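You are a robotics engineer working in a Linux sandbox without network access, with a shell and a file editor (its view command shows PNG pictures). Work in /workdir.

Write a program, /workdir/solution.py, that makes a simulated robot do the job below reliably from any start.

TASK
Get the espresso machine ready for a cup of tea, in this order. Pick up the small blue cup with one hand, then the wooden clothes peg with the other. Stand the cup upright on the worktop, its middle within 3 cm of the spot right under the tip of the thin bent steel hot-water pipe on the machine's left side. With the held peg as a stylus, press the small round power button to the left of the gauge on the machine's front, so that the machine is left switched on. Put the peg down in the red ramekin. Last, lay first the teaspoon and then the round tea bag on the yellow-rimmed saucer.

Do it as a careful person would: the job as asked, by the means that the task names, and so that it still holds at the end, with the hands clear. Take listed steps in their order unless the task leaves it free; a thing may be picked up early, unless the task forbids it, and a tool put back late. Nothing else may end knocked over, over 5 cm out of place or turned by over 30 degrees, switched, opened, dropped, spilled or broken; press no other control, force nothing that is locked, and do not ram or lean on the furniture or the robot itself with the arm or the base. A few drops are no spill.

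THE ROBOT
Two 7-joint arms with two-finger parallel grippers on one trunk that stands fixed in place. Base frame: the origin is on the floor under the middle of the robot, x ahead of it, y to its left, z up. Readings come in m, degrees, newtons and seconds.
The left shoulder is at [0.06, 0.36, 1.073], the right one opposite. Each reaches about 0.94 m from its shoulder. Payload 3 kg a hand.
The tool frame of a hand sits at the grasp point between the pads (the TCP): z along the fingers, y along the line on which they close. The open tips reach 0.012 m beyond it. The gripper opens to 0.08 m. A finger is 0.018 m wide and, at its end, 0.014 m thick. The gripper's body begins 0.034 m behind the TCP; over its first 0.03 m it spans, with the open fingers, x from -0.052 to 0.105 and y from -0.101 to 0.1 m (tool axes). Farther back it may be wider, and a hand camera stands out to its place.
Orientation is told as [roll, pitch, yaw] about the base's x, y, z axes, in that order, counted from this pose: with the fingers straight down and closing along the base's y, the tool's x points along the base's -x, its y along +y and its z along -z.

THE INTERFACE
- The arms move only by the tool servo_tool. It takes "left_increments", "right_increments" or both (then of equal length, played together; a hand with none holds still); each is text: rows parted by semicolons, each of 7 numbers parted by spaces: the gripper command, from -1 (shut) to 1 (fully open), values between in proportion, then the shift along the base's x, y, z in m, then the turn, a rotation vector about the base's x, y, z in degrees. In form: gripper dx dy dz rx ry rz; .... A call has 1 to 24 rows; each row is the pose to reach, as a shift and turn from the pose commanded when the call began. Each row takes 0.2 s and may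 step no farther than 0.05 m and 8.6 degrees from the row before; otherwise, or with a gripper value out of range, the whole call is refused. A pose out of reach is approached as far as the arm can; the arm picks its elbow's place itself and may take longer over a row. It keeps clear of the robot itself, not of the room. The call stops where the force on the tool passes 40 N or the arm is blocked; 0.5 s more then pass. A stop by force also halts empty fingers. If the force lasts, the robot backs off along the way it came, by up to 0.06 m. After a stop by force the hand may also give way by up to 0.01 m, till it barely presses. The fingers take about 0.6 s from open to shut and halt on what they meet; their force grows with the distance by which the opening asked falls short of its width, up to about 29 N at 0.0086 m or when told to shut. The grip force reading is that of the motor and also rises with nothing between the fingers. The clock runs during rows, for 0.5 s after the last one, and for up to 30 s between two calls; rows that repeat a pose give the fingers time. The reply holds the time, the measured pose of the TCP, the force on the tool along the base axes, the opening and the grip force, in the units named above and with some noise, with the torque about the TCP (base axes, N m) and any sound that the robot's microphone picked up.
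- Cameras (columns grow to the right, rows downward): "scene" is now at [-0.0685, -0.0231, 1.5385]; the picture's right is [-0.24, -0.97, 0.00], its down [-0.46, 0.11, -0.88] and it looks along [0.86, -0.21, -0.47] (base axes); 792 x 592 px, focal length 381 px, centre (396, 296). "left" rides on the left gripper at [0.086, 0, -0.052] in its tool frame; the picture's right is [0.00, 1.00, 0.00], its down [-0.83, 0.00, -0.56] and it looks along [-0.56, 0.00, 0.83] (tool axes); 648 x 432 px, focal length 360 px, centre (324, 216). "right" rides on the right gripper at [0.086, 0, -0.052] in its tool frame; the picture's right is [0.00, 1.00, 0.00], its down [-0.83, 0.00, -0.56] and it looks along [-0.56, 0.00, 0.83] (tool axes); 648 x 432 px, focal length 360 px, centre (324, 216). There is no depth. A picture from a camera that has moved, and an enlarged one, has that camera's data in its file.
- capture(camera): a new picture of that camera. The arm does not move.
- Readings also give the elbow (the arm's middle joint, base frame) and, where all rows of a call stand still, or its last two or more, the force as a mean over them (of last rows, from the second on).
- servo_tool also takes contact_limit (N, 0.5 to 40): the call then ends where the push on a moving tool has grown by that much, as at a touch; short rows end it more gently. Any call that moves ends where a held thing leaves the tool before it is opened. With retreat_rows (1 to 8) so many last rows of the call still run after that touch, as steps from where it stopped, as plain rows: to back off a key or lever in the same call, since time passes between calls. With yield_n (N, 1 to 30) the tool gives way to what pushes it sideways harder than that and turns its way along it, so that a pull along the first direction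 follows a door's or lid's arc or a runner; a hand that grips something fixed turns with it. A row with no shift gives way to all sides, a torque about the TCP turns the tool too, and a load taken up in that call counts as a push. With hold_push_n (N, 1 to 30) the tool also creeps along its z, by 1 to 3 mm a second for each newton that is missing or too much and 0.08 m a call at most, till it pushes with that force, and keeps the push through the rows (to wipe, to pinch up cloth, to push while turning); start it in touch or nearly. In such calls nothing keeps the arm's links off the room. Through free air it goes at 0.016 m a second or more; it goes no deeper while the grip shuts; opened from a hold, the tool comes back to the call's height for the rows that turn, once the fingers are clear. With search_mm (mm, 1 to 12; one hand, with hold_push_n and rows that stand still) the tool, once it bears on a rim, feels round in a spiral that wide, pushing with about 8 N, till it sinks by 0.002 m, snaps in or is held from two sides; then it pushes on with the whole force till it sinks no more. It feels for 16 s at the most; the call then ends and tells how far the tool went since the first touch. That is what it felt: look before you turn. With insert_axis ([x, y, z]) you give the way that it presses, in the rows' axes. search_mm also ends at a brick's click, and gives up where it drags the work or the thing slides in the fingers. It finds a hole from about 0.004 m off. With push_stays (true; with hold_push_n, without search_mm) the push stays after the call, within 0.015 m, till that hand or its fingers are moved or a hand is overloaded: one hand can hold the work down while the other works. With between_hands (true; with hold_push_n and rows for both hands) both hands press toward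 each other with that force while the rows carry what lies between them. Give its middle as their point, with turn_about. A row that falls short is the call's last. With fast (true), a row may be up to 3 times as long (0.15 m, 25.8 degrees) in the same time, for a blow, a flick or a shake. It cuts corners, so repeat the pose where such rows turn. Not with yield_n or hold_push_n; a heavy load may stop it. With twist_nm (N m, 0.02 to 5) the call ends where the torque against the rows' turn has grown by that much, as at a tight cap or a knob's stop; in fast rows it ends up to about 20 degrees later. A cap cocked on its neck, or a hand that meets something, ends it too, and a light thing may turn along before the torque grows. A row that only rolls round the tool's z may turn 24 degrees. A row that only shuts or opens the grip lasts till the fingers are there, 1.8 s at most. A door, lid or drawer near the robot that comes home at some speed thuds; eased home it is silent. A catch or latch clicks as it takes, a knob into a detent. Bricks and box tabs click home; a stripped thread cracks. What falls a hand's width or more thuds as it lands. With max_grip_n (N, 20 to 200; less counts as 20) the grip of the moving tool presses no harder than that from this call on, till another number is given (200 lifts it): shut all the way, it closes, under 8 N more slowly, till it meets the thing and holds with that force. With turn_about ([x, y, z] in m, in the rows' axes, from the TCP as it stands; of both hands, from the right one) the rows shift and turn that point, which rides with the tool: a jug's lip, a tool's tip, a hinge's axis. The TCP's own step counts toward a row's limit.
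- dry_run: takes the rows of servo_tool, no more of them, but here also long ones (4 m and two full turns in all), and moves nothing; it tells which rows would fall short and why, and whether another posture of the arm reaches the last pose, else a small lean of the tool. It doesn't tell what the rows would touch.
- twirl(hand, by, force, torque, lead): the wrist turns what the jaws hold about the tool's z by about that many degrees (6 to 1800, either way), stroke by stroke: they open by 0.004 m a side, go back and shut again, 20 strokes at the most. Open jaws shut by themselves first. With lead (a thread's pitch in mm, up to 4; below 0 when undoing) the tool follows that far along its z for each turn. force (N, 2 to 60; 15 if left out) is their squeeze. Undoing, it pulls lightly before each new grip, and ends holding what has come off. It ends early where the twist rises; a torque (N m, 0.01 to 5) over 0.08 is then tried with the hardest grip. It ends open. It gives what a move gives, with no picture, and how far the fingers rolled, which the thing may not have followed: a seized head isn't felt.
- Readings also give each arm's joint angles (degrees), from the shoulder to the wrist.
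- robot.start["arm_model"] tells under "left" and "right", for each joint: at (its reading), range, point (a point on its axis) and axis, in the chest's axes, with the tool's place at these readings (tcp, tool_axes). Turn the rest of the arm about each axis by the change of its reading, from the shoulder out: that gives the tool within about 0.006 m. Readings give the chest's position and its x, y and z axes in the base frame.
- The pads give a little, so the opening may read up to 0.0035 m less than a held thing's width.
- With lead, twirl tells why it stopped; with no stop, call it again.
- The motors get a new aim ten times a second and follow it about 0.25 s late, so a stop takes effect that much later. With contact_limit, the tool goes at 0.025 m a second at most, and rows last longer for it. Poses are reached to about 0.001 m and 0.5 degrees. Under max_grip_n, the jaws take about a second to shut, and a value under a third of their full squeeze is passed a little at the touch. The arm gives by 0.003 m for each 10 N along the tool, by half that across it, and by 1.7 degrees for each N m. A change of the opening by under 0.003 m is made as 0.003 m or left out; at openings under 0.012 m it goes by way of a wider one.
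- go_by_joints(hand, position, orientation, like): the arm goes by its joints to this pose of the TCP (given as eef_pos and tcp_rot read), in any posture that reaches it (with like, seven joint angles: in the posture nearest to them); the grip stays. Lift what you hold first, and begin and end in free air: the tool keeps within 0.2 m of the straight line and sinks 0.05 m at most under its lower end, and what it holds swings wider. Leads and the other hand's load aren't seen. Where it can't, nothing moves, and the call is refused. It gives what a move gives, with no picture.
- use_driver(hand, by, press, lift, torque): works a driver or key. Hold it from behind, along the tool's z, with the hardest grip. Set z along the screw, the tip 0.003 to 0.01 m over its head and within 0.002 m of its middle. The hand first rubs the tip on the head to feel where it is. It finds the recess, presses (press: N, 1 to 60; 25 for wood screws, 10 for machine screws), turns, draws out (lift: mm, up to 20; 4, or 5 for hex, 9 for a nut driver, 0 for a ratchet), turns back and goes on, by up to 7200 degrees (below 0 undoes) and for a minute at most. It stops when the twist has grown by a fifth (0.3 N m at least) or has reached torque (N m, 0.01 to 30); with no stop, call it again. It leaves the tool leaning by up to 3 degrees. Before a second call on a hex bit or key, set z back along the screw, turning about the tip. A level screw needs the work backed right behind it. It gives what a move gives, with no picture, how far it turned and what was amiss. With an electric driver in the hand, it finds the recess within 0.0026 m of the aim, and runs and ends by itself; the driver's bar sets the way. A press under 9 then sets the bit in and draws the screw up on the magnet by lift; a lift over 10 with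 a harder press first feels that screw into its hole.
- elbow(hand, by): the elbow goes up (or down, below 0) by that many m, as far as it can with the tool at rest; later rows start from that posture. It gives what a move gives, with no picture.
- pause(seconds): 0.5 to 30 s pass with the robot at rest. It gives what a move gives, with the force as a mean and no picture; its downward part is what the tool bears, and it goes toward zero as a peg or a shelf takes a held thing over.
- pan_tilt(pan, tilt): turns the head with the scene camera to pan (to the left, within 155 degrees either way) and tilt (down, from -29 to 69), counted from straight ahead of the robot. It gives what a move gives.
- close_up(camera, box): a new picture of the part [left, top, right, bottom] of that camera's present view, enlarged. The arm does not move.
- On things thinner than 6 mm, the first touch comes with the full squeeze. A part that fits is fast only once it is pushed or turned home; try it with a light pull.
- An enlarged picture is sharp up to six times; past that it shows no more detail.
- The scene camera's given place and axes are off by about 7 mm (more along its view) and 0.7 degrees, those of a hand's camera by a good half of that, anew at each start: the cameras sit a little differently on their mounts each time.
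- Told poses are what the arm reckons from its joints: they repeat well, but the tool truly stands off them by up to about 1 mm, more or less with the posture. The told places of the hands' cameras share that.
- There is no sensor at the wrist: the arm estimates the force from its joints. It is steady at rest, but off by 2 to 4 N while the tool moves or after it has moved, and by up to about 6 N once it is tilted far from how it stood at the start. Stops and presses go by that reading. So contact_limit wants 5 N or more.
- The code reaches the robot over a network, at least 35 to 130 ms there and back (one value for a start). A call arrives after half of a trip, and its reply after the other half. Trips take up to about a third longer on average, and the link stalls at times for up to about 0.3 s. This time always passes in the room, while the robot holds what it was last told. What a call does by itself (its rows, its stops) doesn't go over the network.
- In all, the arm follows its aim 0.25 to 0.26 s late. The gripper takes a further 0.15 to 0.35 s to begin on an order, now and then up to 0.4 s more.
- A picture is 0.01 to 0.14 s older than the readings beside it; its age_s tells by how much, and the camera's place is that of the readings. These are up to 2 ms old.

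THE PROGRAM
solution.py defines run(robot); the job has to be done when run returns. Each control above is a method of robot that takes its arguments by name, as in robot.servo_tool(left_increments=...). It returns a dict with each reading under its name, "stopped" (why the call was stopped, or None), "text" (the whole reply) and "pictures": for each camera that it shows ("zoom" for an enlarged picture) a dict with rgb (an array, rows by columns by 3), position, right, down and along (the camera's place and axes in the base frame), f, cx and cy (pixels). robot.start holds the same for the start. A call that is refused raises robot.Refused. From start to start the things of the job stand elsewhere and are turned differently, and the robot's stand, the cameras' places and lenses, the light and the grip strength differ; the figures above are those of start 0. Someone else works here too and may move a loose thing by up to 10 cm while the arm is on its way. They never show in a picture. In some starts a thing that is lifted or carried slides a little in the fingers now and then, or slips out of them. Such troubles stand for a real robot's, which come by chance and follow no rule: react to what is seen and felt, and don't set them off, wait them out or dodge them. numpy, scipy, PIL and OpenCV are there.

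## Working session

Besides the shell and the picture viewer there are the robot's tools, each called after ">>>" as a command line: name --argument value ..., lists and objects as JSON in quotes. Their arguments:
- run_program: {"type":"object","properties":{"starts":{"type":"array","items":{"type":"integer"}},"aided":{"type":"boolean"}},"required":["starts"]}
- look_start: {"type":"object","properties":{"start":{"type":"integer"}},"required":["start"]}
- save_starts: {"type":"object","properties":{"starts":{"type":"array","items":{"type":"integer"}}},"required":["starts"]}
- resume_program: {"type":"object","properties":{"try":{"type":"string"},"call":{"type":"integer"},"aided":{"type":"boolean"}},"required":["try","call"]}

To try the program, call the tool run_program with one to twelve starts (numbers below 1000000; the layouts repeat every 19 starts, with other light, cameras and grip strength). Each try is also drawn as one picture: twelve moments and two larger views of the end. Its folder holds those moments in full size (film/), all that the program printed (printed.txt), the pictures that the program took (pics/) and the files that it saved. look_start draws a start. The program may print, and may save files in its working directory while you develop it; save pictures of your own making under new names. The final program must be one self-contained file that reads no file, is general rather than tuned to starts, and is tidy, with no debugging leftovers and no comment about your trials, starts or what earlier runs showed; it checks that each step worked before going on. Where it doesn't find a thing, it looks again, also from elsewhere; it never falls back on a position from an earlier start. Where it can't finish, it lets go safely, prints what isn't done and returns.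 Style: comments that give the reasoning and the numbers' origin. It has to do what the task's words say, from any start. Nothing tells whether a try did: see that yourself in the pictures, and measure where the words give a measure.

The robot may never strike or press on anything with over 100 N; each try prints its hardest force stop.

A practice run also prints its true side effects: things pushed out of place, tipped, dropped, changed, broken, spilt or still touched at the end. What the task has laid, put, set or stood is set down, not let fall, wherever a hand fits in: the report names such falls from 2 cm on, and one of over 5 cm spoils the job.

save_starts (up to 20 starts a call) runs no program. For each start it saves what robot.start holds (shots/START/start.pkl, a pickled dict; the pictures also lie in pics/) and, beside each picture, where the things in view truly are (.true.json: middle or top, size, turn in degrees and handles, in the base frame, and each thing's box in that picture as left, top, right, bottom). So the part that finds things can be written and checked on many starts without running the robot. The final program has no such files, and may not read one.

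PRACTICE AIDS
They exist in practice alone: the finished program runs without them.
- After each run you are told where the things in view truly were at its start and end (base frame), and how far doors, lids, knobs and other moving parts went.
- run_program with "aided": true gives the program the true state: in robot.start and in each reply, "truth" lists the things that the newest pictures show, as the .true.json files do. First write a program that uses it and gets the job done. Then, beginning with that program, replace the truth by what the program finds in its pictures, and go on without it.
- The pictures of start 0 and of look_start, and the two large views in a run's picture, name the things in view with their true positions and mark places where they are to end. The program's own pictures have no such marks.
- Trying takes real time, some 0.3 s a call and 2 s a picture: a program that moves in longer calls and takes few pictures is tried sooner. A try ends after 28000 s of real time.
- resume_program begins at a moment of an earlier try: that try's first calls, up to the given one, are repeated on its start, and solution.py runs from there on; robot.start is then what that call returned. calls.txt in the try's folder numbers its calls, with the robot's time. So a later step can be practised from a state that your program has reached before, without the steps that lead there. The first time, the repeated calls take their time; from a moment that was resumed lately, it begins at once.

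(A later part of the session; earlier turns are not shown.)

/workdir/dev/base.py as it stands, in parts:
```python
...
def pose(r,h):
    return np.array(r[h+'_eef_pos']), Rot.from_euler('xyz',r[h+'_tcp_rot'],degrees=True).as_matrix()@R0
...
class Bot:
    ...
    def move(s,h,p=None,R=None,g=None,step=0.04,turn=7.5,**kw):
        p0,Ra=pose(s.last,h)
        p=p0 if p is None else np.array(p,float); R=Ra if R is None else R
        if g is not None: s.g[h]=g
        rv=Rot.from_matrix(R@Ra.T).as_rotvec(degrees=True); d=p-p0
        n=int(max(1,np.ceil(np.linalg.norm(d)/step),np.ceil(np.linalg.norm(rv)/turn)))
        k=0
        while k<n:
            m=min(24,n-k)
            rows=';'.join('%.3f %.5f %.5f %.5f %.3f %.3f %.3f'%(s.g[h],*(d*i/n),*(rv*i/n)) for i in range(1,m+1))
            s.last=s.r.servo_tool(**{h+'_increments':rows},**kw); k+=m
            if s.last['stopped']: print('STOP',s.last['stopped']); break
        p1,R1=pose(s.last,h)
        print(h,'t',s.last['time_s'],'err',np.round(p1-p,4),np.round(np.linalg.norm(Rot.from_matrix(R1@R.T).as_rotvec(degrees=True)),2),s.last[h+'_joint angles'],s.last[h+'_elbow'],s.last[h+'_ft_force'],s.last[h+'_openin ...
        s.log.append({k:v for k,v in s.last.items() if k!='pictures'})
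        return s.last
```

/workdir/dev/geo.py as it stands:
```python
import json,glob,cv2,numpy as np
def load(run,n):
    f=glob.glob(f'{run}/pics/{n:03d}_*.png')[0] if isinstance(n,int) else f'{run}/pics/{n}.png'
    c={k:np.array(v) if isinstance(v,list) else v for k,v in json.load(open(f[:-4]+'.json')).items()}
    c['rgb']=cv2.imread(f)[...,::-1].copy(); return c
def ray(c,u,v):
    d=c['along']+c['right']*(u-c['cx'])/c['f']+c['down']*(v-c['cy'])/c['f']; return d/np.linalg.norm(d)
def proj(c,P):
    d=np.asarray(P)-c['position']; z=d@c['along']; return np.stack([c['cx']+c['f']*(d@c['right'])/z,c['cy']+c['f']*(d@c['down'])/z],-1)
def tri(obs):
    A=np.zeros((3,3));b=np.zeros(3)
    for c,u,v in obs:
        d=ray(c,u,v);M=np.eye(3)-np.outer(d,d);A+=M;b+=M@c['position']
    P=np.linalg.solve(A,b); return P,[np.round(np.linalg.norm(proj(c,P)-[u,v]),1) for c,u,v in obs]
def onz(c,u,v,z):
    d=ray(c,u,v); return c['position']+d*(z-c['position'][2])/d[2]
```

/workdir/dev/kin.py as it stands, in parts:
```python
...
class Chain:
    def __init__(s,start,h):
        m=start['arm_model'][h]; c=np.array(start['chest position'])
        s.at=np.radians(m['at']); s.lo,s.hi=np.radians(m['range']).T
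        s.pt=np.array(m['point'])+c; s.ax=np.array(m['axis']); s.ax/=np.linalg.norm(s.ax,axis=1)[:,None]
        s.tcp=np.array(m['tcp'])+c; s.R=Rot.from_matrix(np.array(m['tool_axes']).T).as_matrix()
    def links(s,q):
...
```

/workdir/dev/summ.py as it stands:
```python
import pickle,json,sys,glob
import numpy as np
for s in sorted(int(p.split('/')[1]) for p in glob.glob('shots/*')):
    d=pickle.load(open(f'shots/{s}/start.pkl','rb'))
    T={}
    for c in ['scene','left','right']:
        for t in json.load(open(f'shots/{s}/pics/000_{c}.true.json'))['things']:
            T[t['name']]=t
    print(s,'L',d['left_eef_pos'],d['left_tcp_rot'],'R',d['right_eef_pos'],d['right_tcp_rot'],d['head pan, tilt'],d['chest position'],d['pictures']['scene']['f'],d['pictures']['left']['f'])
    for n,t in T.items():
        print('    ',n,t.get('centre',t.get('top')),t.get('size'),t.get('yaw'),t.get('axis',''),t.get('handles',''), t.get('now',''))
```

```bash
cd /workdir; ls runs/005_start6/ runs/005_start6/pics/*.png; cat > dev/t3.py <<'E'
from geo import *
import pickle
from base import *
run='../runs/005_start6'
log,st=pickle.load(open(run+'/log.pkl','rb'))
fs=sorted(glob.glob(run+'/pics/*zoom.png'))
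ims=[]
for f,li in zip(fs[:4],(1,2,4,5)):
    c=load(run,f.split('/')[-1][:-4]); im=c['rgb'][...,::-1].copy(); im=(255*(im/255.)**0.7).astype(np.uint8)
    p,R=pose(log[li],'left')
    ax=0 if li in(1,5) else 1
    for a in np.arange(-0.12,0.121,0.02):
        for z in np.arange(-0.2,0.021,0.02):
            P=np.zeros(3);P[ax]=a;P[2]=z; u,v=proj(c,p+R@P); cv2.circle(im,(int(u),int(v)),3 if abs(a)<1e-6 and abs(z)<1e-6 else 1,(0,0,255),-1)
    ims.append(im[::-1,::-1])
ims+= [cv2.imread(f) for f in fs[4:6]]
cv2.imwrite('m1.png',np.vstack([np.hstack(ims[:3]),np.hstack(ims[3:])]))
E
cd dev; python3 t3.py
```

```text
runs/005_start6/pics/000_left.png
runs/005_start6/pics/000_right.png
runs/005_start6/pics/000_scene.png
runs/005_start6/pics/004_zoom.png
runs/005_start6/pics/005_right.png
runs/005_start6/pics/007_zoom.png
runs/005_start6/pics/008_right.png
runs/005_start6/pics/012_zoom.png
runs/005_start6/pics/013_left.png
runs/005_start6/pics/015_zoom.png
runs/005_start6/pics/016_scene.png
runs/005_start6/pics/019_zoom.png
runs/005_start6/pics/020_zoom.png

runs/005_start6/:
calls.txt
film
film.png
log.pkl
pics
printed.txt
solution.py
```

View /workdir/dev/m1.png

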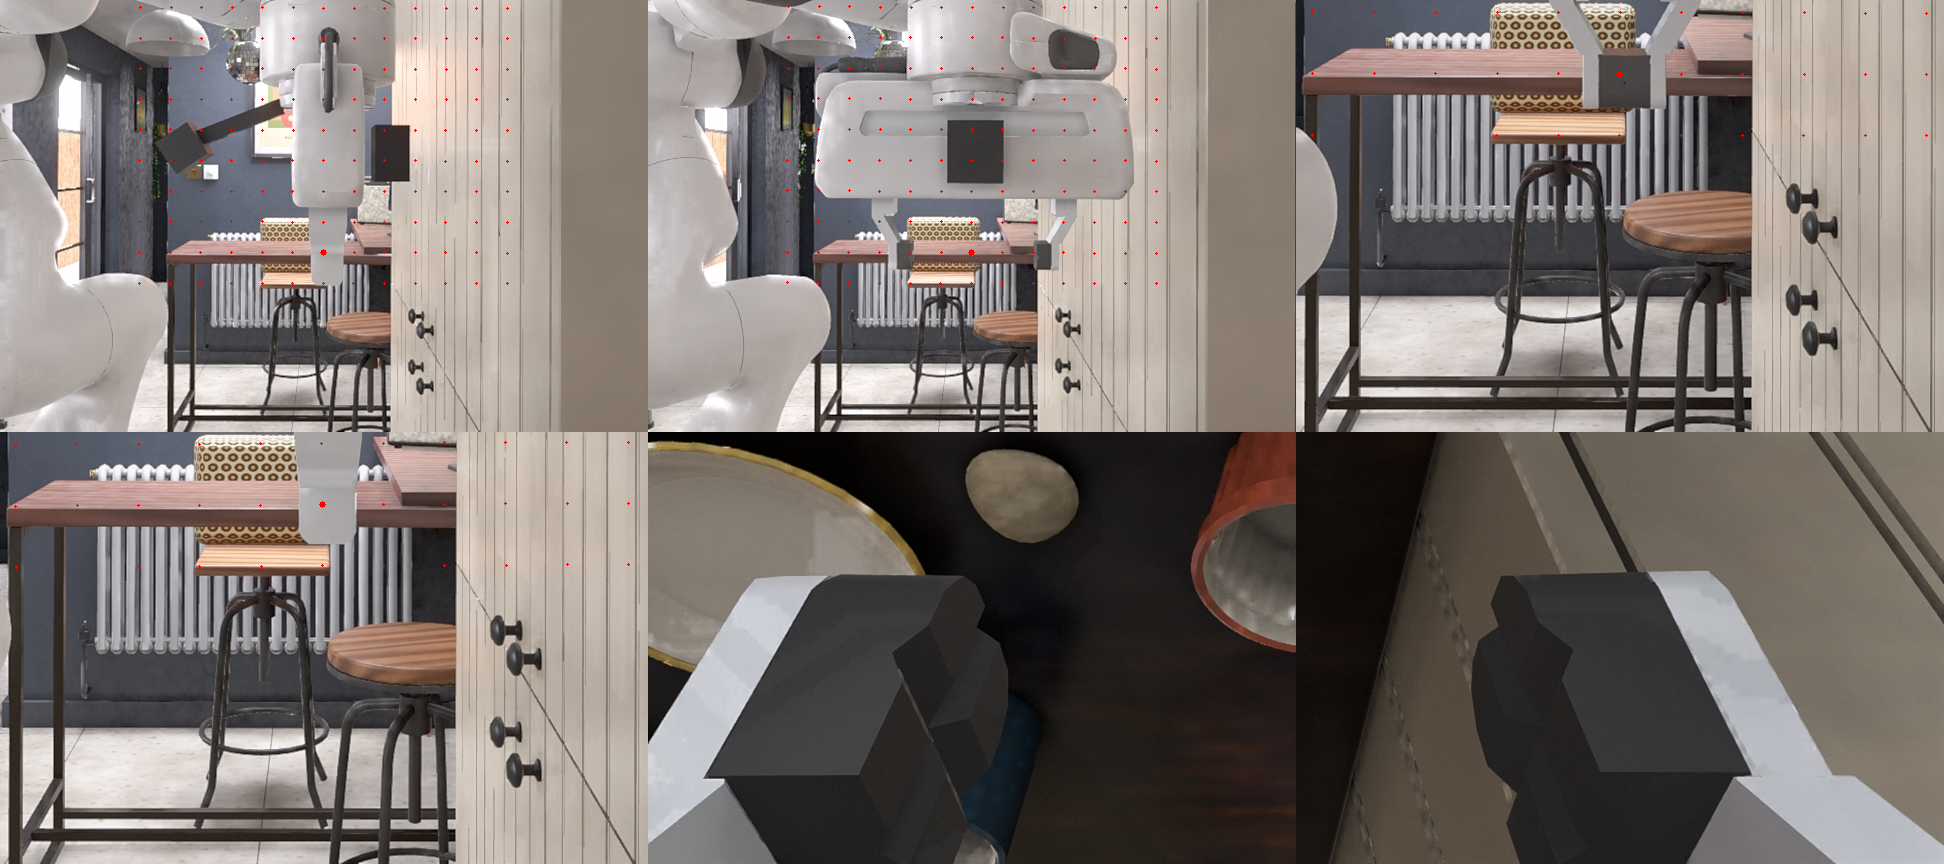

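```bash
cd /workdir/dev; cat > t4.py <<'E'
from geo import *
ims=[]
for s in range(0,12):
    h=['left','right'][s%2]
    im=cv2.imread(f'../shots/{s}/pics/000_{h}.png')
    a=np.hstack([im[285:400,65:205],im[285:400,440:580]])
    ims.append(cv2.resize(a,None,fx=2,fy=2,interpolation=cv2.INTER_CUBIC))
cv2.imwrite('m1.png',np.vstack([np.hstack(ims[i:i+3]) for i in range(0,12,3)]))
import pickle
from base import *
for s in (0,1,2):
  d=pickle.load(open(f'../shots/{s}/start.pkl','rb'))
  for h in ('left','right'):
    p,R=pose(d,h); c=d['pictures'][h]
    print((R.T@(c['position']-p)).round(4),(R.T@c['along']).round(4),(R.T@c['right']).round(4),proj(c,[p+R@[0.009,y,-0.006] for y in(-0.0476,0.0476)]).round(1).tolist())
E
python3 t4.py
```

```text
[ 0.0861  0.0003 -0.0522] [-0.5615  0.0016  0.8274] [ 0.0011  1.     -0.0011] [[111.7, 383.1], [532.0, 382.9]]
[ 0.086  -0.0001 -0.0517] [-0.5619  0.0012  0.8273] [ 1.4e-03  1.0e+00 -6.0e-04] [[112.3, 384.8], [535.1, 385.0]]
[ 0.0872  0.0001 -0.0524] [-5.622e-01  4.000e-04  8.270e-01] [ 5.e-04  1.e+00 -1.e-04] [[114.9, 384.7], [531.3, 384.8]]
[ 0.0867  0.0009 -0.0514] [-5.635e-01 -7.000e-04  8.261e-01] [1.e-04 1.e+00 9.e-04] [[109.5, 386.6], [531.0, 387.0]]
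[ 0.0862  0.0004 -0.0523] [-5.625e-01  4.000e-04  8.268e-01] [-8.e-04  1.e+00 -1.e-03] [[112.5, 382.8], [532.0, 382.2]]
[ 0.0857  0.0003 -0.0518] [-5.622e-01 -1.000e-04  8.270e-01] [-0.0017  1.     -0.0011] [[111.4, 383.9], [534.7, 383.1]]
```

View /workdir/dev/m1.png

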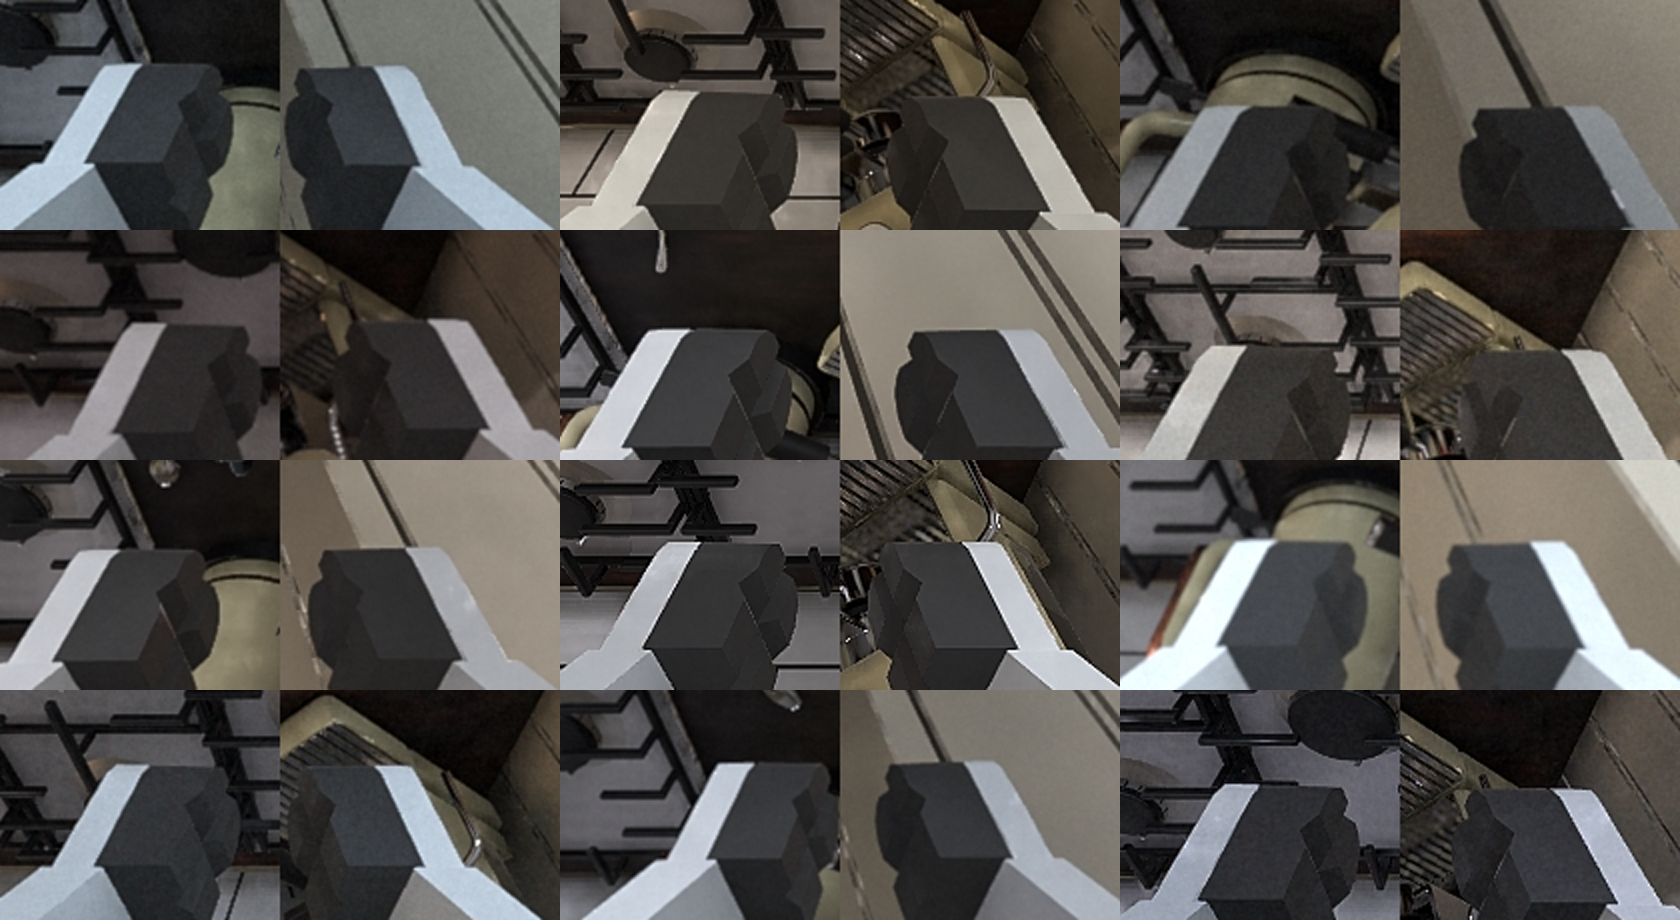

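>>> save_starts --starts '[19,20,21,22,23,24,25,26,27,28,29,30,31,32,33,34,35,36,37,38]'

```text
shots/19: start.pkl, pics/000_scene.true.json, pics/000_right.true.json, pics/000_left.true.json
shots/20: start.pkl, pics/000_scene.true.json, pics/000_right.true.json, pics/000_left.true.json
shots/21: start.pkl, pics/000_scene.true.json, pics/000_right.true.json, pics/000_left.true.json
shots/22: start.pkl, pics/000_scene.true.json, pics/000_right.true.json, pics/000_left.true.json
shots/23: start.pkl, pics/000_scene.true.json, pics/000_right.true.json, pics/000_left.true.json
shots/24: start.pkl, pics/000_scene.true.json, pics/000_right.true.json, pics/000_left.true.json
shots/25: start.pkl, pics/000_scene.true.json, pics/000_right.true.json, pics/000_left.true.json
shots/26: start.pkl, pics/000_scene.true.json, pics/000_right.true.json, pics/000_left.true.json
shots/27: start.pkl, pics/000_scene.true.json, pics/000_right.true.json, pics/000_left.true.json
shots/28: start.pkl, pics/000_scene.true.json, pics/000_right.true.json, pics/000_left.true.json
shots/29: start.pkl, pics/000_scene.true.json, pics/000_right.true.json, pics/000_left.true.json
shots/30: start.pkl, pics/000_scene.true.json, pics/000_right.true.json, pics/000_left.true.json
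shots/31: start.pkl, pics/000_scene.true.json, pics/000_right.true.json, pics/000_left.true.json
shots/32: start.pkl, pics/000_scene.true.json, pics/000_right.true.json, pics/000_left.true.json
shots/33: start.pkl, pics/000_scene.true.json, pics/000_right.true.json, pics/000_left.true.json
shots/34: start.pkl, pics/000_scene.true.json, pics/000_right.true.json, pics/000_left.true.json
shots/35: start.pkl, pics/000_scene.true.json, pics/000_right.true.json, pics/000_left.true.json
shots/36: start.pkl, pics/000_scene.true.json, pics/000_right.true.json, pics/000_left.true.json
shots/37: start.pkl, pics/000_scene.true.json, pics/000_right.true.json, pics/000_left.true.json
shots/38: start.pkl, pics/000_scene.true.json, pics/000_right.true.json, pics/000_left.true.json
```

```bash
cd /workdir/dev; cat > t5.py <<'E'
from geo import *
import pickle,os
from base import *
def corner(c,guess,side):
    g=np.log(c['rgb'].astype(np.float32).mean(2)+8)
    y,x=np.mgrid[-14:15,-14:15]
    t=np.clip((side*x*0.85-np.abs(y)*0.52)+0.5,0,1).astype(np.float32)
    m=cv2.matchTemplate(g,-t,cv2.TM_CCOEFF_NORMED)
    yy,xx=np.mgrid[:m.shape[0],:m.shape[1]]
    m2=np.where(np.hypot(xx+14-guess[0],yy+14-guess[1])<45,m,-1)
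    i,j=np.unravel_index(m2.argmax(),m.shape)
    if i>=m.shape[0]-1: return np.array([j+14.5,i+14.5]),-1
    sub=lambda a,b,c:0.5*(a-c)/(a-2*b+c)
    return np.array([j+14.5+sub(*m[i,j-1:j+2]),i+14.5+sub(*m[i-1:i+2,j])]),m[i,j]
if __name__=='__main__':
  rows=[]
  for s in range(39):
    d=pickle.load(open(f'../shots/{s}/start.pkl','rb'))
    for h in ('left','right'):
        p,R=pose(d,h); c=d['pictures'][h]
        G=proj(c,[p+R@[0.009,y,-0.006] for y in(-0.0476,0.0476)])
        o=[corner(c,G[i],1-2*i) for i in (0,1)]
        rays=[R.T@ray(c,*a[0]) for a in o]; c0=R.T@(c['position']-p)
        P=[c0+r*(0.009-c0[0])/r[0] for r in rays]
        rows.append(np.r_[o[0][0],o[1][0],o[0][1],o[1][1],1000*np.ravel(P),1000*c0,d[h+'_opening']])
  rows=np.array(rows); np.set_printoptions(precision=2,suppress=True,linewidth=200)
  print(rows[:12]); print(rows.mean(0)); print(rows.std(0)); print(rows.min(0)); print(rows.max(0)); print(np.sort(rows[:,4:6].ravel())[:10])
  print(rows[0::2].mean(0));print(rows[1::2].mean(0))
  print(np.std(rows[:,1]-rows[:,3]))
E
python3 t5.py
```

```text
[[108.64 363.39 509.72 364.1    0.93   0.92   9.   -50.73  -1.06   9.    44.56  -1.28  86.09   0.3  -52.25   0.08]
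 [123.64 356.1  520.28 353.12   0.95   0.91   9.   -48.4    1.31   9.    47.94   2.17  86.    -0.1  -51.7    0.08]
 [118.72 360.31 538.82 361.64   0.93   0.93   9.   -49.67   0.24   9.    52.24  -0.09  87.2    0.15 -52.4    0.08]
 [104.52 383.69 543.54 386.4    0.96   0.92   9.   -49.07  -5.31   9.    50.49  -5.86  86.69   0.9  -51.45   0.08]
 [ 95.49 394.08 553.58 395.07   0.93   0.96   9.   -50.08  -8.62   9.    50.9   -9.    86.2    0.4  -52.3    0.08]
 [ 93.97 371.46 508.6  367.65   0.94   0.92   9.   -53.14  -2.93   9.    43.37  -2.17  85.7    0.3  -51.8    0.08]
 [102.48 379.01 531.77 381.52   0.96   0.95   9.   -51.13  -4.49   9.    47.99  -5.23  87.1    0.2  -52.3    0.08]
 [122.55 382.87 543.33 381.07   0.96   0.94   9.   -45.39  -5.02   9.    50.95  -4.62  86.8    0.74 -51.6    0.08]
 [ 97.84 389.46 550.58 389.75   0.92   0.93   9.   -50.42  -7.19   9.    51.    -7.26  86.5    0.4  -52.1    0.08]
 [ 96.47 377.52 532.45 374.82   0.96   0.91   9.   -51.65  -4.65   9.    48.14  -3.88  85.71   0.35 -51.75   0.08]
 [141.15 368.44 555.03 369.58   0.9    0.92   9.   -42.65  -2.17   9.    54.63  -2.37  86.3    0.3  -52.1    0.08]
 [ 96.59 401.11 553.65 402.82   0.94   0.95   9.   -48.87  -9.92   9.    49.72 -10.17  85.8    0.2  -51.8    0.08]]
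[110.77 376.9  539.72 377.82   0.94   0.93   9.   -49.09  -4.08   9.    49.6   -4.29  86.32   0.03 -51.92   0.08]
[14.35 12.51 15.12 13.07  0.02  0.02  0.    2.9   3.07  0.    2.9   3.27  0.51  0.46  0.34  0.  ]
[ 83.99 350.84 505.18 352.5    0.88   0.85   9.   -54.97 -12.74   9.    42.86 -12.35  85.2   -0.85 -52.5    0.08]
[149.58 413.33 572.49 411.53   0.97   0.97   9.   -41.91   2.1    9.    58.     2.17  87.2    0.9  -50.6    0.08]
[0.85 0.87 0.87 0.88 0.88 0.89 0.89 0.89 0.89 0.9 ]
[113.32 375.51 542.   379.38   0.93   0.94   9.   -48.68  -3.95   9.    49.96  -4.89  86.34   0.04 -52.17   0.08]
[108.22 378.28 537.44 376.26   0.95   0.92   9.   -49.51  -4.22   9.    49.23  -3.7   86.3    0.03 -51.67   0.08]
9.209959818218882
```

```bash
cd /workdir/dev; cat >> t5.py <<'E'
  for i,r in enumerate(rows):
    if abs(r[1]-r[3])>5: print(i//2,i%2,r)
E
python3 t5.py | tail -8; python3 summ.py 2>/dev/null | head -0; cd ..; python3 dev/summ.py | grep -A8 -E '^(19|20|38) ' | cut -c1-150
```

```text
9.209959818218882
17 0 [126.53 363.46 572.49 400.07   0.9    0.93   9.   -47.03  -0.84   9.    54.72  -9.81  86.7    0.4  -52.4    0.08]
21 0 [108.38 380.67 541.24 387.03   0.95   0.95   9.   -47.96  -5.7    9.    49.46  -7.17  85.82   0.65 -52.2    0.08]
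21 1 [ 88.67 400.53 534.47 365.98   0.94   0.85   9.   -50.38  -9.7    9.    49.74  -1.47  85.6    0.2  -51.5    0.08]
25 0 [125.53 369.87 569.05 404.58   0.89   0.96   9.   -46.82  -2.94   9.    52.25 -11.01  86.1   -0.4  -52.2    0.08]
29 0 [115.88 360.13 514.1  385.38   0.88   0.95   9.   -50.78  -0.08   9.    42.92  -6.33  86.99  -0.3  -52.45   0.08]
36 0 [124.51 371.14 555.24 402.73   0.88   0.95   9.   -46.81  -3.32   9.    49.39 -10.97  85.9   -0.4  -52.4    0.08]
37 1 [ 89.74 394.62 515.87 362.87   0.93   0.87   9.   -52.15  -7.82   9.    46.09   0.05  86.9   -0.1  -51.7    0.08]
19 L [0.4573, 0.1612, 1.3824] [0.0, -0.1, -0.1] R [0.3756, -0.1657, 1.4314] [0.0, 0.0, 0.0] [-2.1, 29.4] [0.0, 0.0003, 1.0729] 390.9 360.1
     espresso cup [0.646, -0.104, 0.949] [0.097, 0.058, 0.058] 0.0  [[0.687, -0.104, 0.953]] 
     dolly peg [0.619, 0.163, 0.926] [0.014, 0.102, 0.012] 130.0   
     hot water spout spot [0.777, 0.066, 0.92] [0.06, 0.06] 0.0   
     espresso power button [0.824, -0.02, 1.203] None None [0.62, 0.79, 0.0] [[0.822, -0.022, 1.203]] -0.0
     ramekin [0.646, 0.009, 0.943] [0.084, 0.084, 0.045] -2.0   
     teaspoon [0.725, -0.223, 0.927] [0.14, 0.029, 0.014] 96.0  [[0.727, -0.242, 0.927]] 
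     saucer [0.59, -0.23, 0.929] [0.14, 0.14, 0.019] 0.0   
     tea bag [0.56, -0.12, 0.925] None None   
--
20 L [0.3918, 0.1225, 1.4001] [0.0, 0.1, -0.1] R [0.375, -0.1671, 1.4392] [0.0, 0.0, -0.1] [-14.5, 26.4] [0.0, 0.0001, 1.0731] 365.1 360.1
     espresso cup [0.699, -0.11, 0.949] [0.097, 0.058, 0.058] 0.0  [[0.74, -0.11, 0.953]] 
     dolly peg [0.6, 0.149, 0.926] [0.014, 0.102, 0.012] 0.0   
     hot water spout spot [0.777, 0.066, 0.92] [0.06, 0.06] 0.0   
     espresso power button [0.824, -0.02, 1.203] None None [0.62, 0.79, 0.0] [[0.822, -0.022, 1.203]] -0.0
     ramekin [0.57, 0.02, 0.943] [0.084, 0.084, 0.045] 0.0   
     teaspoon [0.72, -0.24, 0.927] [0.14, 0.029, 0.014] 0.0  [[0.701, -0.24, 0.927]] 
     saucer [0.59, -0.23, 0.929] [0.14, 0.14, 0.019] 0.0   
     tea bag [0.56, -0.12, 0.925] None None   
--
38 L [0.4483, 0.1852, 1.3351] [0.0, 0.0, 0.0] R [0.42, -0.2431, 1.3763] [0.0, 0.0, 0.0] [-5.3, 29.1] [0.0001, -0.0001, 1.0729] 377.7 360.1
     espresso cup [0.646, -0.104, 0.949] [0.097, 0.058, 0.058] 0.0  [[0.687, -0.104, 0.953]] 
     dolly peg [0.619, 0.163, 0.926] [0.014, 0.102, 0.012] 130.0   
     hot water spout spot [0.777, 0.066, 0.92] [0.06, 0.06] 0.0   
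     espresso power button [0.824, -0.02, 1.203] None None [0.62, 0.79, 0.0] [[0.822, -0.022, 1.203]] -0.0
     ramekin [0.646, 0.009, 0.943] [0.084, 0.084, 0.045] -2.0   
     teaspoon [0.725, -0.223, 0.927] [0.14, 0.029, 0.014] 96.0  [[0.727, -0.242, 0.927]] 
     saucer [0.59, -0.23, 0.929] [0.14, 0.14, 0.019] 0.0   
     tea bag [0.56, -0.12, 0.925] None None   
```

```bash
cd /workdir; mkdir -p src; cat > src/p1_geometry.py <<'E'
# ---------------------------------------------------------------- geometry

UP = np.array([0.0, 0.0, 1.0])
HOME = np.diag([-1.0, 1.0, -1.0])    # tool axes at roll = pitch = yaw = 0


def unit(v):
    return v / np.linalg.norm(v, axis=-1, keepdims=True)


def heading(angle):
    """Level unit vector(s) at this angle (rad) from the base's x."""
    angle = np.asarray(angle, float)
    return np.stack([np.cos(angle), np.sin(angle), 0 * angle], -1)


def bearing(v):
    return np.arctan2(v[..., 1], v[..., 0])


def wrap(angle):
    return (angle + np.pi) % (2 * np.pi) - np.pi


def turn(axis, angle):
    """Rotation matrices about unit axes; both may be stacks."""
    return Rotation.from_rotvec(np.asarray(axis, float) * np.asarray(angle)[..., None]).as_matrix()


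def apply(R, v):
    return np.einsum("...ij,...j->...i", R, v)


def inverse(R):
    return np.swapaxes(R, -1, -2)


def tool_axes(z, y):
    """Tool orientation with the fingers along z that close as nearly along y as can be."""
    z, y = np.broadcast_arrays(unit(z), y)
    x = unit(np.cross(y, z))
    return np.stack([x, np.cross(z, x), z], -1)


def balls(*rows):
    """Spheres as rows of x, y, z, radius, from (centre, radius) pairs."""
    return np.array([[*centre, radius] for centre, radius in rows], float).reshape(-1, 4)


def block(centre, half, yaw=0.0, round_by=0.0):
    """An upright box, widened all round by round_by; with no width it is a cylinder."""
    return [*centre, *half, yaw, round_by]


def post(place, radius, top):
    return block([place[0], place[1], top - 0.5], [0, 0, 0.5], 0.0, radius)


def distance(blocks, points):
    """Distance of each point to the nearest block, below 0 inside."""
    x, y, z = np.moveaxis(points.astype(np.float32), -1, 0)
    nearest = np.full(x.shape, 9.0, np.float32)
    for cx, cy, cz, hx, hy, hz, yaw, round_by in np.asarray(blocks, np.float32).reshape(-1, 8):
        c, s = np.cos(yaw), np.sin(yaw)
        u = np.abs(c * (x - cx) + s * (y - cy)) - hx
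        v = np.abs(c * (y - cy) - s * (x - cx)) - hy
        nearest = np.minimum(nearest, corner(corner(u, v) - round_by, np.abs(z - cz) - hz))
    return nearest


def corner(a, b):
    """Signed distance to the quadrant a, b <= 0."""
    return np.sqrt(np.maximum(a, 0) ** 2 + np.maximum(b, 0) ** 2) + np.minimum(np.maximum(a, b), 0)


class Chain:
    """Kinematics and outline of one arm, from the robot's own arm model. Works on stacks of postures."""

    def __init__(self, start, side):
        model = start["arm_model"][side]
        chest = np.array(start["chest position"])
        self.rest = np.radians(model["at"])
        self.low, self.high = np.radians(model["range"]).T
        self.points = np.array(model["point"]) + chest
        self.axes = unit(np.array(model["axis"]))
        self.tcp = np.array(model["tcp"]) + chest
        self.tool = Rotation.from_matrix(np.array(model["tool_axes"]).T).as_matrix()
        self.shoulder = self.points[0]
        self.mirror = 1.0 if side == "right" else -1.0
        self.cross = np.array([np.cross(np.eye(3), axis) for axis in self.axes])
        self.shells = self._shells()

    def _shells(self):
        """Spheres round each link, measured in pictures of the arm. The links' spheres are
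        0.01 m too large, because the arm settles a few degrees off a planned posture."""
        shoulder, elbow, wrist, flange = self.points[[0, 3, 4, 6]]
        _, _, upper, hinge, fore, inward, z = self.axes * self.mirror
        offset = flange - 0.107 * z - wrist
        links = {
            2: balls(*[(shoulder + upper * d, 0.075) for d in (0.08, 0.16, 0.24)],
                     *[(elbow + hinge * d, 0.075) for d in (-0.05, 0.05)]),
            4: balls(*[(wrist - fore * back + inward * out, r) for back, out, r in (
                (0.31, 0, 0.072), (0.25, 0, 0.07), (0.2, 0.025, 0.066), (0.15, 0.065, 0.053),
                (0.1, 0.085, 0.05), (0.05, 0.088, 0.054), (0, 0.08, 0.066))]),
            5: balls((wrist + inward * 0.01, 0.067), (wrist + offset / 2, 0.06),
                     *[(wrist + offset + z * d, 0.058) for d in (-0.04, 0.0, 0.04)]),
        }
        hand = balls(
            *[((x, y, -0.045), 0.013) for x in (-0.01, 0.01) for y in np.linspace(-0.09, 0.09, 8)],
            *[((0, y, z), 0.026) for z in (-0.063, -0.093) for y in np.linspace(-0.08, 0.08, 5)],
            ((-0.04, 0, -0.055), 0.02), ((-0.04, 0, -0.072), 0.02),             # box on the back
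            ((0.09, 0, -0.066), 0.024), ((0.055, 0, -0.085), 0.014),            # camera and stalk
            ((0, 0, -0.135), 0.05), ((0, 0.07 * self.mirror, -0.118), 0.022),   # flange and cable
            ((-0.046, -0.046 * self.mirror, -0.133), 0.035))                    # guiding grip
        hand[:, :3] = self.tcp + hand[:, :3] @ self.tool.T
        return {**links, 6: hand}

    def frames(self, q):
        """How each link has turned and shifted from the rest posture."""
        R, t, frames = np.eye(3), np.zeros(3), []
        for j in range(7):
            a, K = (q[..., j] - self.rest[j])[..., None, None], self.cross[j]
            T = np.eye(3) + np.sin(a) * K + (1 - np.cos(a)) * (K @ K)
            t = t + apply(R, self.points[j] - T @ self.points[j])
            R = R @ T
            frames.append((R, t))
        return frames

    def pose(self, q):
        R, t = self.frames(q)[-1]
        return R @ self.tcp + t, R @ self.tool

    def solve(self, p, R, q, rounds):
        """Least joint motion from q toward the poses, as the robot's own servo picks it.
        Returns the postures and their miss in m, with 1 rad counted as 0.3 m."""
        for done in range(rounds + 1):
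            frames = self.frames(q)
            at = frames[-1][0] @ self.tcp + frames[-1][1]
            rest = Rotation.from_matrix(R @ inverse(frames[-1][0] @ self.tool)).as_rotvec()
            miss = np.concatenate([p - at, 0.3 * rest], -1)
            if done == rounds:
                return q, np.linalg.norm(miss, axis=-1)
            axes = np.stack([T @ a for (T, _), a in zip(frames, self.axes)], 1)
            arms = at[:, None] - np.stack([T @ c + t for (T, t), c in zip(frames, self.points)], 1)
            Jt = np.concatenate([np.cross(axes, arms), 0.3 * axes], -1)
            step = (Jt @ np.linalg.solve(inverse(Jt) @ Jt + 2e-5 * np.eye(6), miss[..., None]))[..., 0]
            step /= np.maximum(1, np.abs(step).max(-1, keepdims=True) / 0.4)
            q = np.clip(q + step, self.low, self.high)

    def freedom(self, q):
        """Angle left to the nearest joint limit. The arm is stretched at 27 degrees of the elbow."""
        low = np.where(np.arange(7) == 3, np.radians(27), self.low)
        return np.minimum(q - low, self.high - q).min(-1)

    def outline(self, q, extra):
        """Centres and radii of the arm's spheres; the extra ones (tool frame) come last."""
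        frames = self.frames(q)
        extra = np.c_[self.tcp + extra[:, :3] @ self.tool.T, extra[:, 3]]
        parts = [*self.shells.items(), (6, extra)]
        centres = [s[:, :3] @ inverse(frames[j][0]) + frames[j][1][..., None, :] for j, s in parts]
        return np.concatenate(centres, -2), np.concatenate([s[:, 3] for _, s in parts])


def fingers(opening):
    """Spheres round the fingers in the tool frame; the two at the tips come last."""
    return balls(*[((0, side * (opening / 2 + out), z), r)
                   for out, z, r in ((0.017, -0.022, 0.012), (0.007, 0.002, 0.0115)) for side in (-1, 1)])
E
cat > src/p0_head.py <<'E'
import cv2
import numpy as np
from scipy import ndimage, optimize
from scipy.spatial.transform import Rotation
E
cat > dev/feas.py <<'E'
import pickle,json,time,sys
exec(open('../src/p0_head.py').read()+open('../src/p1_geometry.py').read())
def truth(s):
    T={}
    for c in ['scene','left','right']:
        for t in json.load(open(f'../shots/{s}/pics/000_{c}.true.json'))['things']: T[t['name']]=t
    return T
def world(s):
    T=truth(s); off=np.array(T['hot water spout spot']['top'])-[0.777,0.066,0.92]
    g=np.array([0.8575,-0.05,0])+off; yaw=np.radians(-38); eu,ev=heading(yaw),heading(yaw+np.pi/2)
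    M=lambda u0,u1,v0,v1,z0,z1:block(g+eu*(u0+u1)/2+ev*(v0+v1)/2+UP*(z0+z1)/2,[(u1-u0)/2,(v1-v0)/2,(z1-z0)/2],yaw)
    B=[block(off+[1.495,0,0.42],[1,2,0.5]),block(off+[1.495,1.235,1],[1,1,2]),block(off+[1.77,0,2.15],[1,2,0.5]),block(off+[1.05,-0.815,0.47],[.5,.5,.5]),
       block(off+[1.41,0,0.7],[.5,2,.5]),M(-.08,.08,.005,.25,1.158,1.248),M(-.077,.077,.003,.3,.9,.958),M(-.077,.077,.12,.3,.9,1.2),M(-.05,.05,.015,.12,1.065,1.16),
       M(-.016,.03,-.078,.02,1.073,1.137),M(-.107,-.07,.065,.103,1.185,1.221),M(-.141,-.129,.036,.048,1.038,1.11),M(-.135,-.07,.036,.05,1.1,1.16),post([-0.08,0],0.15,1.65)]
    return T,off,B,g,eu,ev
def seeds(ch,p,n,rng):
    q=rng.uniform(ch.low,ch.high,(n,7)); d=p-ch.shoulder
    sw=rng.uniform(-1.5,1.5,n)
    q[:,0]=ch.mirror*bearing(d)-sw*0.5;q[:,1]=rng.uniform(-.3,.8,n);q[:,2]=sw;q[:,3]=rng.uniform(.8,1.8,n);q[:,5]=rng.uniform(0,1.5,n)
    return q
def clear(ch,B,q,op):
    c,r=ch.outline(q,fingers(op)); d=distance(B[1:],c)-r; d0=distance(B[:1],c[:,:-2])-r[:-2]
    return np.minimum(d.min(1),d0.min(1))
if __name__=='__main__':
  rng=np.random.default_rng(0)
  for s in (0,2,8,3,12,10,4,5):
    st=pickle.load(open(f'../shots/{s}/start.pkl','rb')); ch=Chain(st,'left'); T,off,B,g,eu,ev=world(s)
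    btn=g-0.045*eu+UP*1.203; t0=time.time(); print(s,off.round(2))
    for cone in (15,30):
      out=[]
      for beta in (-20,0,20,40,60):
        for side in (1,-1):
            n=2500; b=np.radians(beta); pt=np.array([side*np.cos(b),0,np.sin(b)])
            a=rng.uniform(0,6.283,n); d=apply(turn(eu*np.cos(a)[:,None]+UP*np.sin(a)[:,None],np.radians(cone)*rng.uniform(0,1,n)**.3),ev)
            A=tool_axes(pt,np.array([0,1.,0])); R=tool_axes(d,rng.normal(size=(n,3)))@A.T; p=btn+0.003*ev-0.08*d
            ok=np.linalg.norm(p-0.207*R[:,:,2]-ch.shoulder,axis=1)<0.81
            if ok.sum()==0: out.append('   - '); continue
            p,R=p[ok],R[ok]
            q,m=ch.solve(p,R,seeds(ch,p,len(p),rng),25); ok=(m<5e-4)&(ch.freedom(q)>np.radians(6))
            out.append('%5.0f'%(1000*clear(ch,B,q[ok],0.014).max()) if ok.any() else '   - ')
      print('  cone',cone,' '.join(out),'%.1fs'%(time.time()-t0))
E
cd dev; python3 feas.py
```

```text
0 [0. 0. 0.]
  cone 15   -22    14     8    35    41    51    64    64    68    67 1.1s
  cone 30   -20    21    13    37    41    53    60    63    67    65 2.1s
2 [0.   0.05 0.  ]
  cone 15   -22    14     8    35    40    52    63    65    68    68 1.2s
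  cone 30   -19    21    13    37    42    53    61    64    66    64 2.3s
8 [0.  0.1 0. ]
  cone 15   -24    14     8    35    40    53    64    64    68    67 1.3s
  cone 30   -19    20    12    41    43    54    61    64    67    65 2.7s
3 [0.05 0.05 0.  ]
  cone 15   -22    14     8    35    41    54    63    64    68    66 1.0s
  cone 30   -19    21    12    40    43    54    63    64    67    65 1.9s
12 [ 0.05 -0.05  0.  ]
  cone 15   -22    14     8    35    40    52    64    64    67    66 0.7s
  cone 30   -22    17    10    31    41    50    63    63    64    63 1.4s
10 [0.05 0.   0.  ]
  cone 15   -22    14     8    35    41    52    63    64    67    66 0.9s
  cone 30   -19    20    13    39    43    56    62    64    67    65 1.7s
4 [ 0.1  -0.05  0.  ]
  cone 15    -     -     -     17    31    -     -     -     -     -  0.4s
  cone 30    -     -     -1    21    32    43    59    61    62    63 0.8s
5 [0.1 0.  0. ]
  cone 15   -25     1     7    28    37    47    64    65    64    62 0.6s
  cone 30   -27     6     6    27    35    48    60    64    65    64 1.1s
```

```bash
cd /workdir/dev; cat > feas2.py <<'E'
from feas import *
rng=np.random.default_rng(0)
for s in range(19):
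    st=pickle.load(open(f'../shots/{s}/start.pkl','rb')); ch=Chain(st,'left'); T,off,B,g,eu,ev=world(s)
    B.append(post(T['ramekin']['centre'],0.042,0.965))
    c=np.array(T['dolly peg']['centre']); head=heading(np.radians(T['dolly peg']['yaw']+90))
    line='%2d head az %4.0f'%(s,np.degrees(bearing(head)))
    for end in (1,-1):
      d=head*end; line+=' |'
      for beta in (-15,0,15,30,45):
        for side in (1,-1):
            n=300; b=np.radians(beta); pt=np.array([side*np.cos(b),0,np.sin(b)])
            A=tool_axes(pt,np.array([0,1.,0])); y=np.cross(UP,d)
            R=tool_axes(d,y)@A.T
            if R[2,2]>0: R=tool_axes(d,-y)@A.T
            R=turn(d,np.radians(rng.uniform(-15,15,n)))@R; p=np.tile(c-0.03*d+UP*0.007,(n,1))
            q,m=ch.solve(p,R,seeds(ch,p,len(p),rng),25); ok=(m<5e-4)&(ch.freedom(q)>np.radians(6))
            line+='%4.0f'%(1000*clear(ch,B,q[ok],0.03).max()) if ok.any() else '   -'
        line+=' '
    print(line)
E
python3 feas2.py
```

```text
 0 head az -140 | -16 -16  -25 -24  -44 -33  -68 -47  -85 -83  |   6  -5    5   1    7   7   13   1    3 -27 
 1 head az   90 | -12  -6    2  10    2 -16  -10 -31  -21 -30  |   3 -38  -25 -58  -66 -72 -109-108 -125-125 
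 2 head az  -67 |   3 -36   -8 -57  -50 -72 -107-107 -155-155  | -17   6   -2  19  -21   1  -18 -12   -9 -27 
 3 head az  122 |  17  17    2  18  -21   8   -3 -13    -   -  |  19   6   11 -14   -3 -29  -56 -56 -105-105 
 4 head az  -58 |  17  18    6   3    3 -12  -39 -39  -83 -80  |  21   8    5   5    -   -    -   -    -   - 
 5 head az   87 |  12  12   10  10    3   3  -13 -13    -   -  |  14  14   19   6    1  -7  -58 -58 -110-110 
 6 head az -127 |  13  19   10  14   -4   1   -9 -12  -54 -55  |  22  22   22  10   11 -16   -1 -31  -13 -30 
 7 head az  120 |  22  22   18  18   14  14    4   0    3 -27  |  13   9   16   4   -6  -6  -33 -33  -78 -78 
 8 head az  -31 |  15  16    7   8   -1  -1  -12 -12  -23 -28  |  22  20   20  22  -11  16  -26  -6  -20 -27 
 9 head az -107 |  -8 -45  -43 -66  -75 -81 -121-121 -173-173  | -24 -18   -8  14   11  19   16   1    4 -27 
10 head az  107 |  17  17   15  16   13  10   10   1  -19 -33  |  22   4   23 -17  -14 -32  -72 -72  -99 -99 
11 head az   90 | -12  -6    2  10    2 -16  -10 -31  -21 -30  |   3 -38  -25 -58  -66 -72 -108-108 -127-125 
12 head az  140 |   7  -2   16   6  -13  -7    -   -    -   -  |   6   7    5   5   -2   4  -10  -9  -36 -34 
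13 head az   57 |  11   7   16  16   14  14   10   1    1 -27  |  12  11    1   5  -11  -8  -38 -34  -85 -85 
14 head az   43 |   6   6   17  17   16  16   14   1    4 -27  |  16  16    7   9   -7  -1   -0  -7  -51 -52 
15 head az -148 |  10  13   -7   0   -3  -6  -26 -20  -59 -60  |  16  12   23  10   14 -16    1 -35  -11 -33 
16 head az  134 |  22  17   20  22    9  19   -4   1  -16 -27  |  21  21   15  16   -2   3  -15 -14  -43 -42 
17 head az  124 |  -9  14    7  20   19  19   14   1    4 -27  |  -7 -23  -20 -43  -32 -58  -70 -69  -74 -74 
18 head az  -67 |   1 -33   -6 -52  -48 -53  -72 -70  -70 -69  | -14   6    1  18    9  14   10  -5   -4 -28 
```

```bash
cd /workdir/dev; cat > ../src/p2_picture.py <<'E'
# ---------------------------------------------------------------- pictures

class Picture:
    """A picture with its camera, corrected by the mount error (shift and turn in camera axes)."""

    def __init__(self, shot, mount=np.zeros(6)):
        told = np.stack([shot["right"], shot["down"], shot["along"]], -1)
        self.position = np.asarray(shot["position"]) + told @ mount[:3]
        self.axes = told @ Rotation.from_rotvec(mount[3:]).as_matrix()
        self.f, self.middle = shot["f"], np.array([shot["cx"], shot["cy"]])
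        self.rgb = np.asarray(shot["rgb"], np.float32)
        self.size = np.array(self.rgb.shape[1::-1])

    def project(self, points):
        local = (points - self.position) @ self.axes
        return self.middle + self.f * local[..., :2] / np.maximum(local[..., 2:], 1e-3)

    def ray(self, pixel):
        flat = (np.asarray(pixel, float) - self.middle) / self.f
        return unit(np.concatenate([flat, np.ones_like(flat[..., :1])], -1) @ self.axes.T)


def pad_corners(picture, p, R):
    """Where each open finger's dark pad juts into the light finger: a wedge that shows against any
    background. Returns the two pixels and how well they match."""
    grey = np.log(picture.rgb.mean(2) + 8)
    y, x = np.mgrid[-14:15, -14:15]
    maps = []
    for side, guess in zip((1, -1), picture.project(p + PAD_CORNERS @ R.T)):
        wedge = np.clip(0.85 * side * x - 0.52 * np.abs(y) + 0.5, 0, 1).astype(np.float32)
        match = np.pad(cv2.matchTemplate(grey, -wedge, cv2.TM_CCOEFF_NORMED), 14)
        match[:, np.abs(np.arange(match.shape[1]) - guess[0]) > 55] = 0
        match[np.abs(np.arange(match.shape[0]) - guess[1]) > 55] = 0
        maps.append(match)
    # The camera hardly rolls on its mount, so both corners lie within a few rows of each other.
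    row = sum(ndimage.maximum_filter1d(m.max(1), 9) for m in maps).argmax()
    pixels, quality = [], 1.0
    for match in maps:
        band = match[row - 5:row + 6]
        i, j = np.unravel_index(band.argmax(), band.shape)
        pixels.append([j + 0.5, row - 5 + i + 0.5])
        quality = min(quality, band[i, j])
    return np.array(pixels), quality


def mount_error(shot, points, pixels, shift, tilt):
    """The likeliest mount error that puts known points at their pixels; shift (m) and tilt (rad)
    are the errors to be expected."""
    scale = np.repeat([shift, tilt], 3)

    def miss(error):
        return np.r_[(Picture(shot, error * scale).project(points) - pixels).ravel(), error]
    return optimize.least_squares(miss, np.zeros(6), loss="soft_l1", f_scale=3).x * scale
E
cat > t6.py <<'E'
import pickle
exec(open('../src/p0_head.py').read()+open('../src/p1_geometry.py').read()+open('../src/p2_picture.py').read())
from base import pose
import geo
PAD_CORNERS=np.array([[0.009,-0.0492,-0.004],[0.009,0.0492,-0.004]])
rows=[]
for s in range(39):
    d=pickle.load(open(f'../shots/{s}/start.pkl','rb'))
    for h in ('left','right'):
        p,R=pose(d,h); pic=Picture(d['pictures'][h]); px,ql=pad_corners(pic,p,R)
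        m=mount_error(d['pictures'][h],p+PAD_CORNERS@R.T,px,0.0025,np.radians(0.25))
        rows.append(np.r_[px.ravel(),ql,px[0,1]-px[1,1],m[:3]*1000,np.degrees(m[3:])])
rows=np.array(rows); np.set_printoptions(precision=2,suppress=True,linewidth=200)
for f in (np.mean,np.std,np.min,np.max): print(f(rows,0))
log=pickle.load(open('../runs/003_start0/log.pkl','rb'))
for n,i in ((3,1),(6,2),(8,3),(11,4),(14,5),(17,6),(21,7),(23,8)):
    c=geo.load('../runs/003_start0',n); p,R=pose(log[i],'right'); px,ql=pad_corners(Picture(c),p,R); print((R.T@(c['position']-p))*1000,px.ravel(),ql)
E
python3 t6.py
```

```text
[107.72 378.56 541.23 378.71   0.93  -0.14  -0.13   0.06   1.06   0.    -0.01  -0.01]
[17.34 13.13 16.38 13.35  0.03  2.12  2.37  1.88  4.98  0.03  0.09  0.16]
[ 60.5  350.5  505.5  352.5    0.8   -7.    -5.96  -5.76  -9.86  -0.07  -0.24  -0.53]
[149.5  413.5  592.5  411.5    0.97   5.     7.93   4.02  13.75   0.09   0.32   0.39]
[ 86.21  -0.1  -51.71] [123.5 355.5 520.5 352.5] 0.9362504
[ 86.1    0.04 -50.7 ] [123.5 355.5 520.5 352.5] 0.9383425
[ 86.28  -0.12 -51.81] [123.5 355.5 520.5 352.5] 0.93318063
[ 85.98  -0.18 -51.42] [123.5 355.5 520.5 352.5] 0.92639
[ 86.54  -0.08 -51.8 ] [123.5 354.5 520.5 352.5] 0.89893275
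[ 86.51   0.29 -51.48] [123.5 355.5 520.5 352.5] 0.9642703
[ 86.21   0.43 -51.2 ] [123.5 355.5 520.5 352.5] 0.939084
[ 86.5   -0.23 -51.37] [123.5 355.5 520.5 352.5] 0.9418492
```

```bash
cd /workdir/dev; cat > t7.py <<'E'
exec(open('t6.py').read().split('rows=[]')[0])
ims=[];rows=[]
for s in range(39):
    d=pickle.load(open(f'../shots/{s}/start.pkl','rb'))
    for h in ('left','right'):
        p,R=pose(d,h); pic=Picture(d['pictures'][h]); px,ql=pad_corners(pic,p,R)
        rows.append([px[1,0]-px[0,0],px[:,1].mean(),px[:,0].mean(),ql])
        im=d['pictures'][h]['rgb'][...,::-1].copy()
        for u,v in px: cv2.circle(im,(int(u),int(v)),3,(0,0,255),-1)
        ims.append(im[300:,30:620])
rows=np.array(rows); o=np.argsort(-np.abs(rows[:,0]-np.median(rows[:,0])-1.0*(rows[:,1]-378)))[:9]
print(rows[o].round(2),o)
cv2.imwrite('m1.png',np.vstack([np.hstack([ims[k] for k in o[i:i+3]]) for i in (0,3,6)]))
E
python3 t7.py
```

```text
[[507.   398.5  319.     0.91]
 [504.   402.   340.5    0.8 ]
 [504.   404.   317.5    0.95]
 [466.   374.5  338.5    0.87]
 [484.   394.5  331.5    0.86]
 [386.   366.   332.5    0.91]
 [490.   403.   310.5    0.94]
 [400.   377.5  314.5    0.94]
 [391.   365.5  332.     0.9 ]] [34 43 50 53 75 20 72 49 45]
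```

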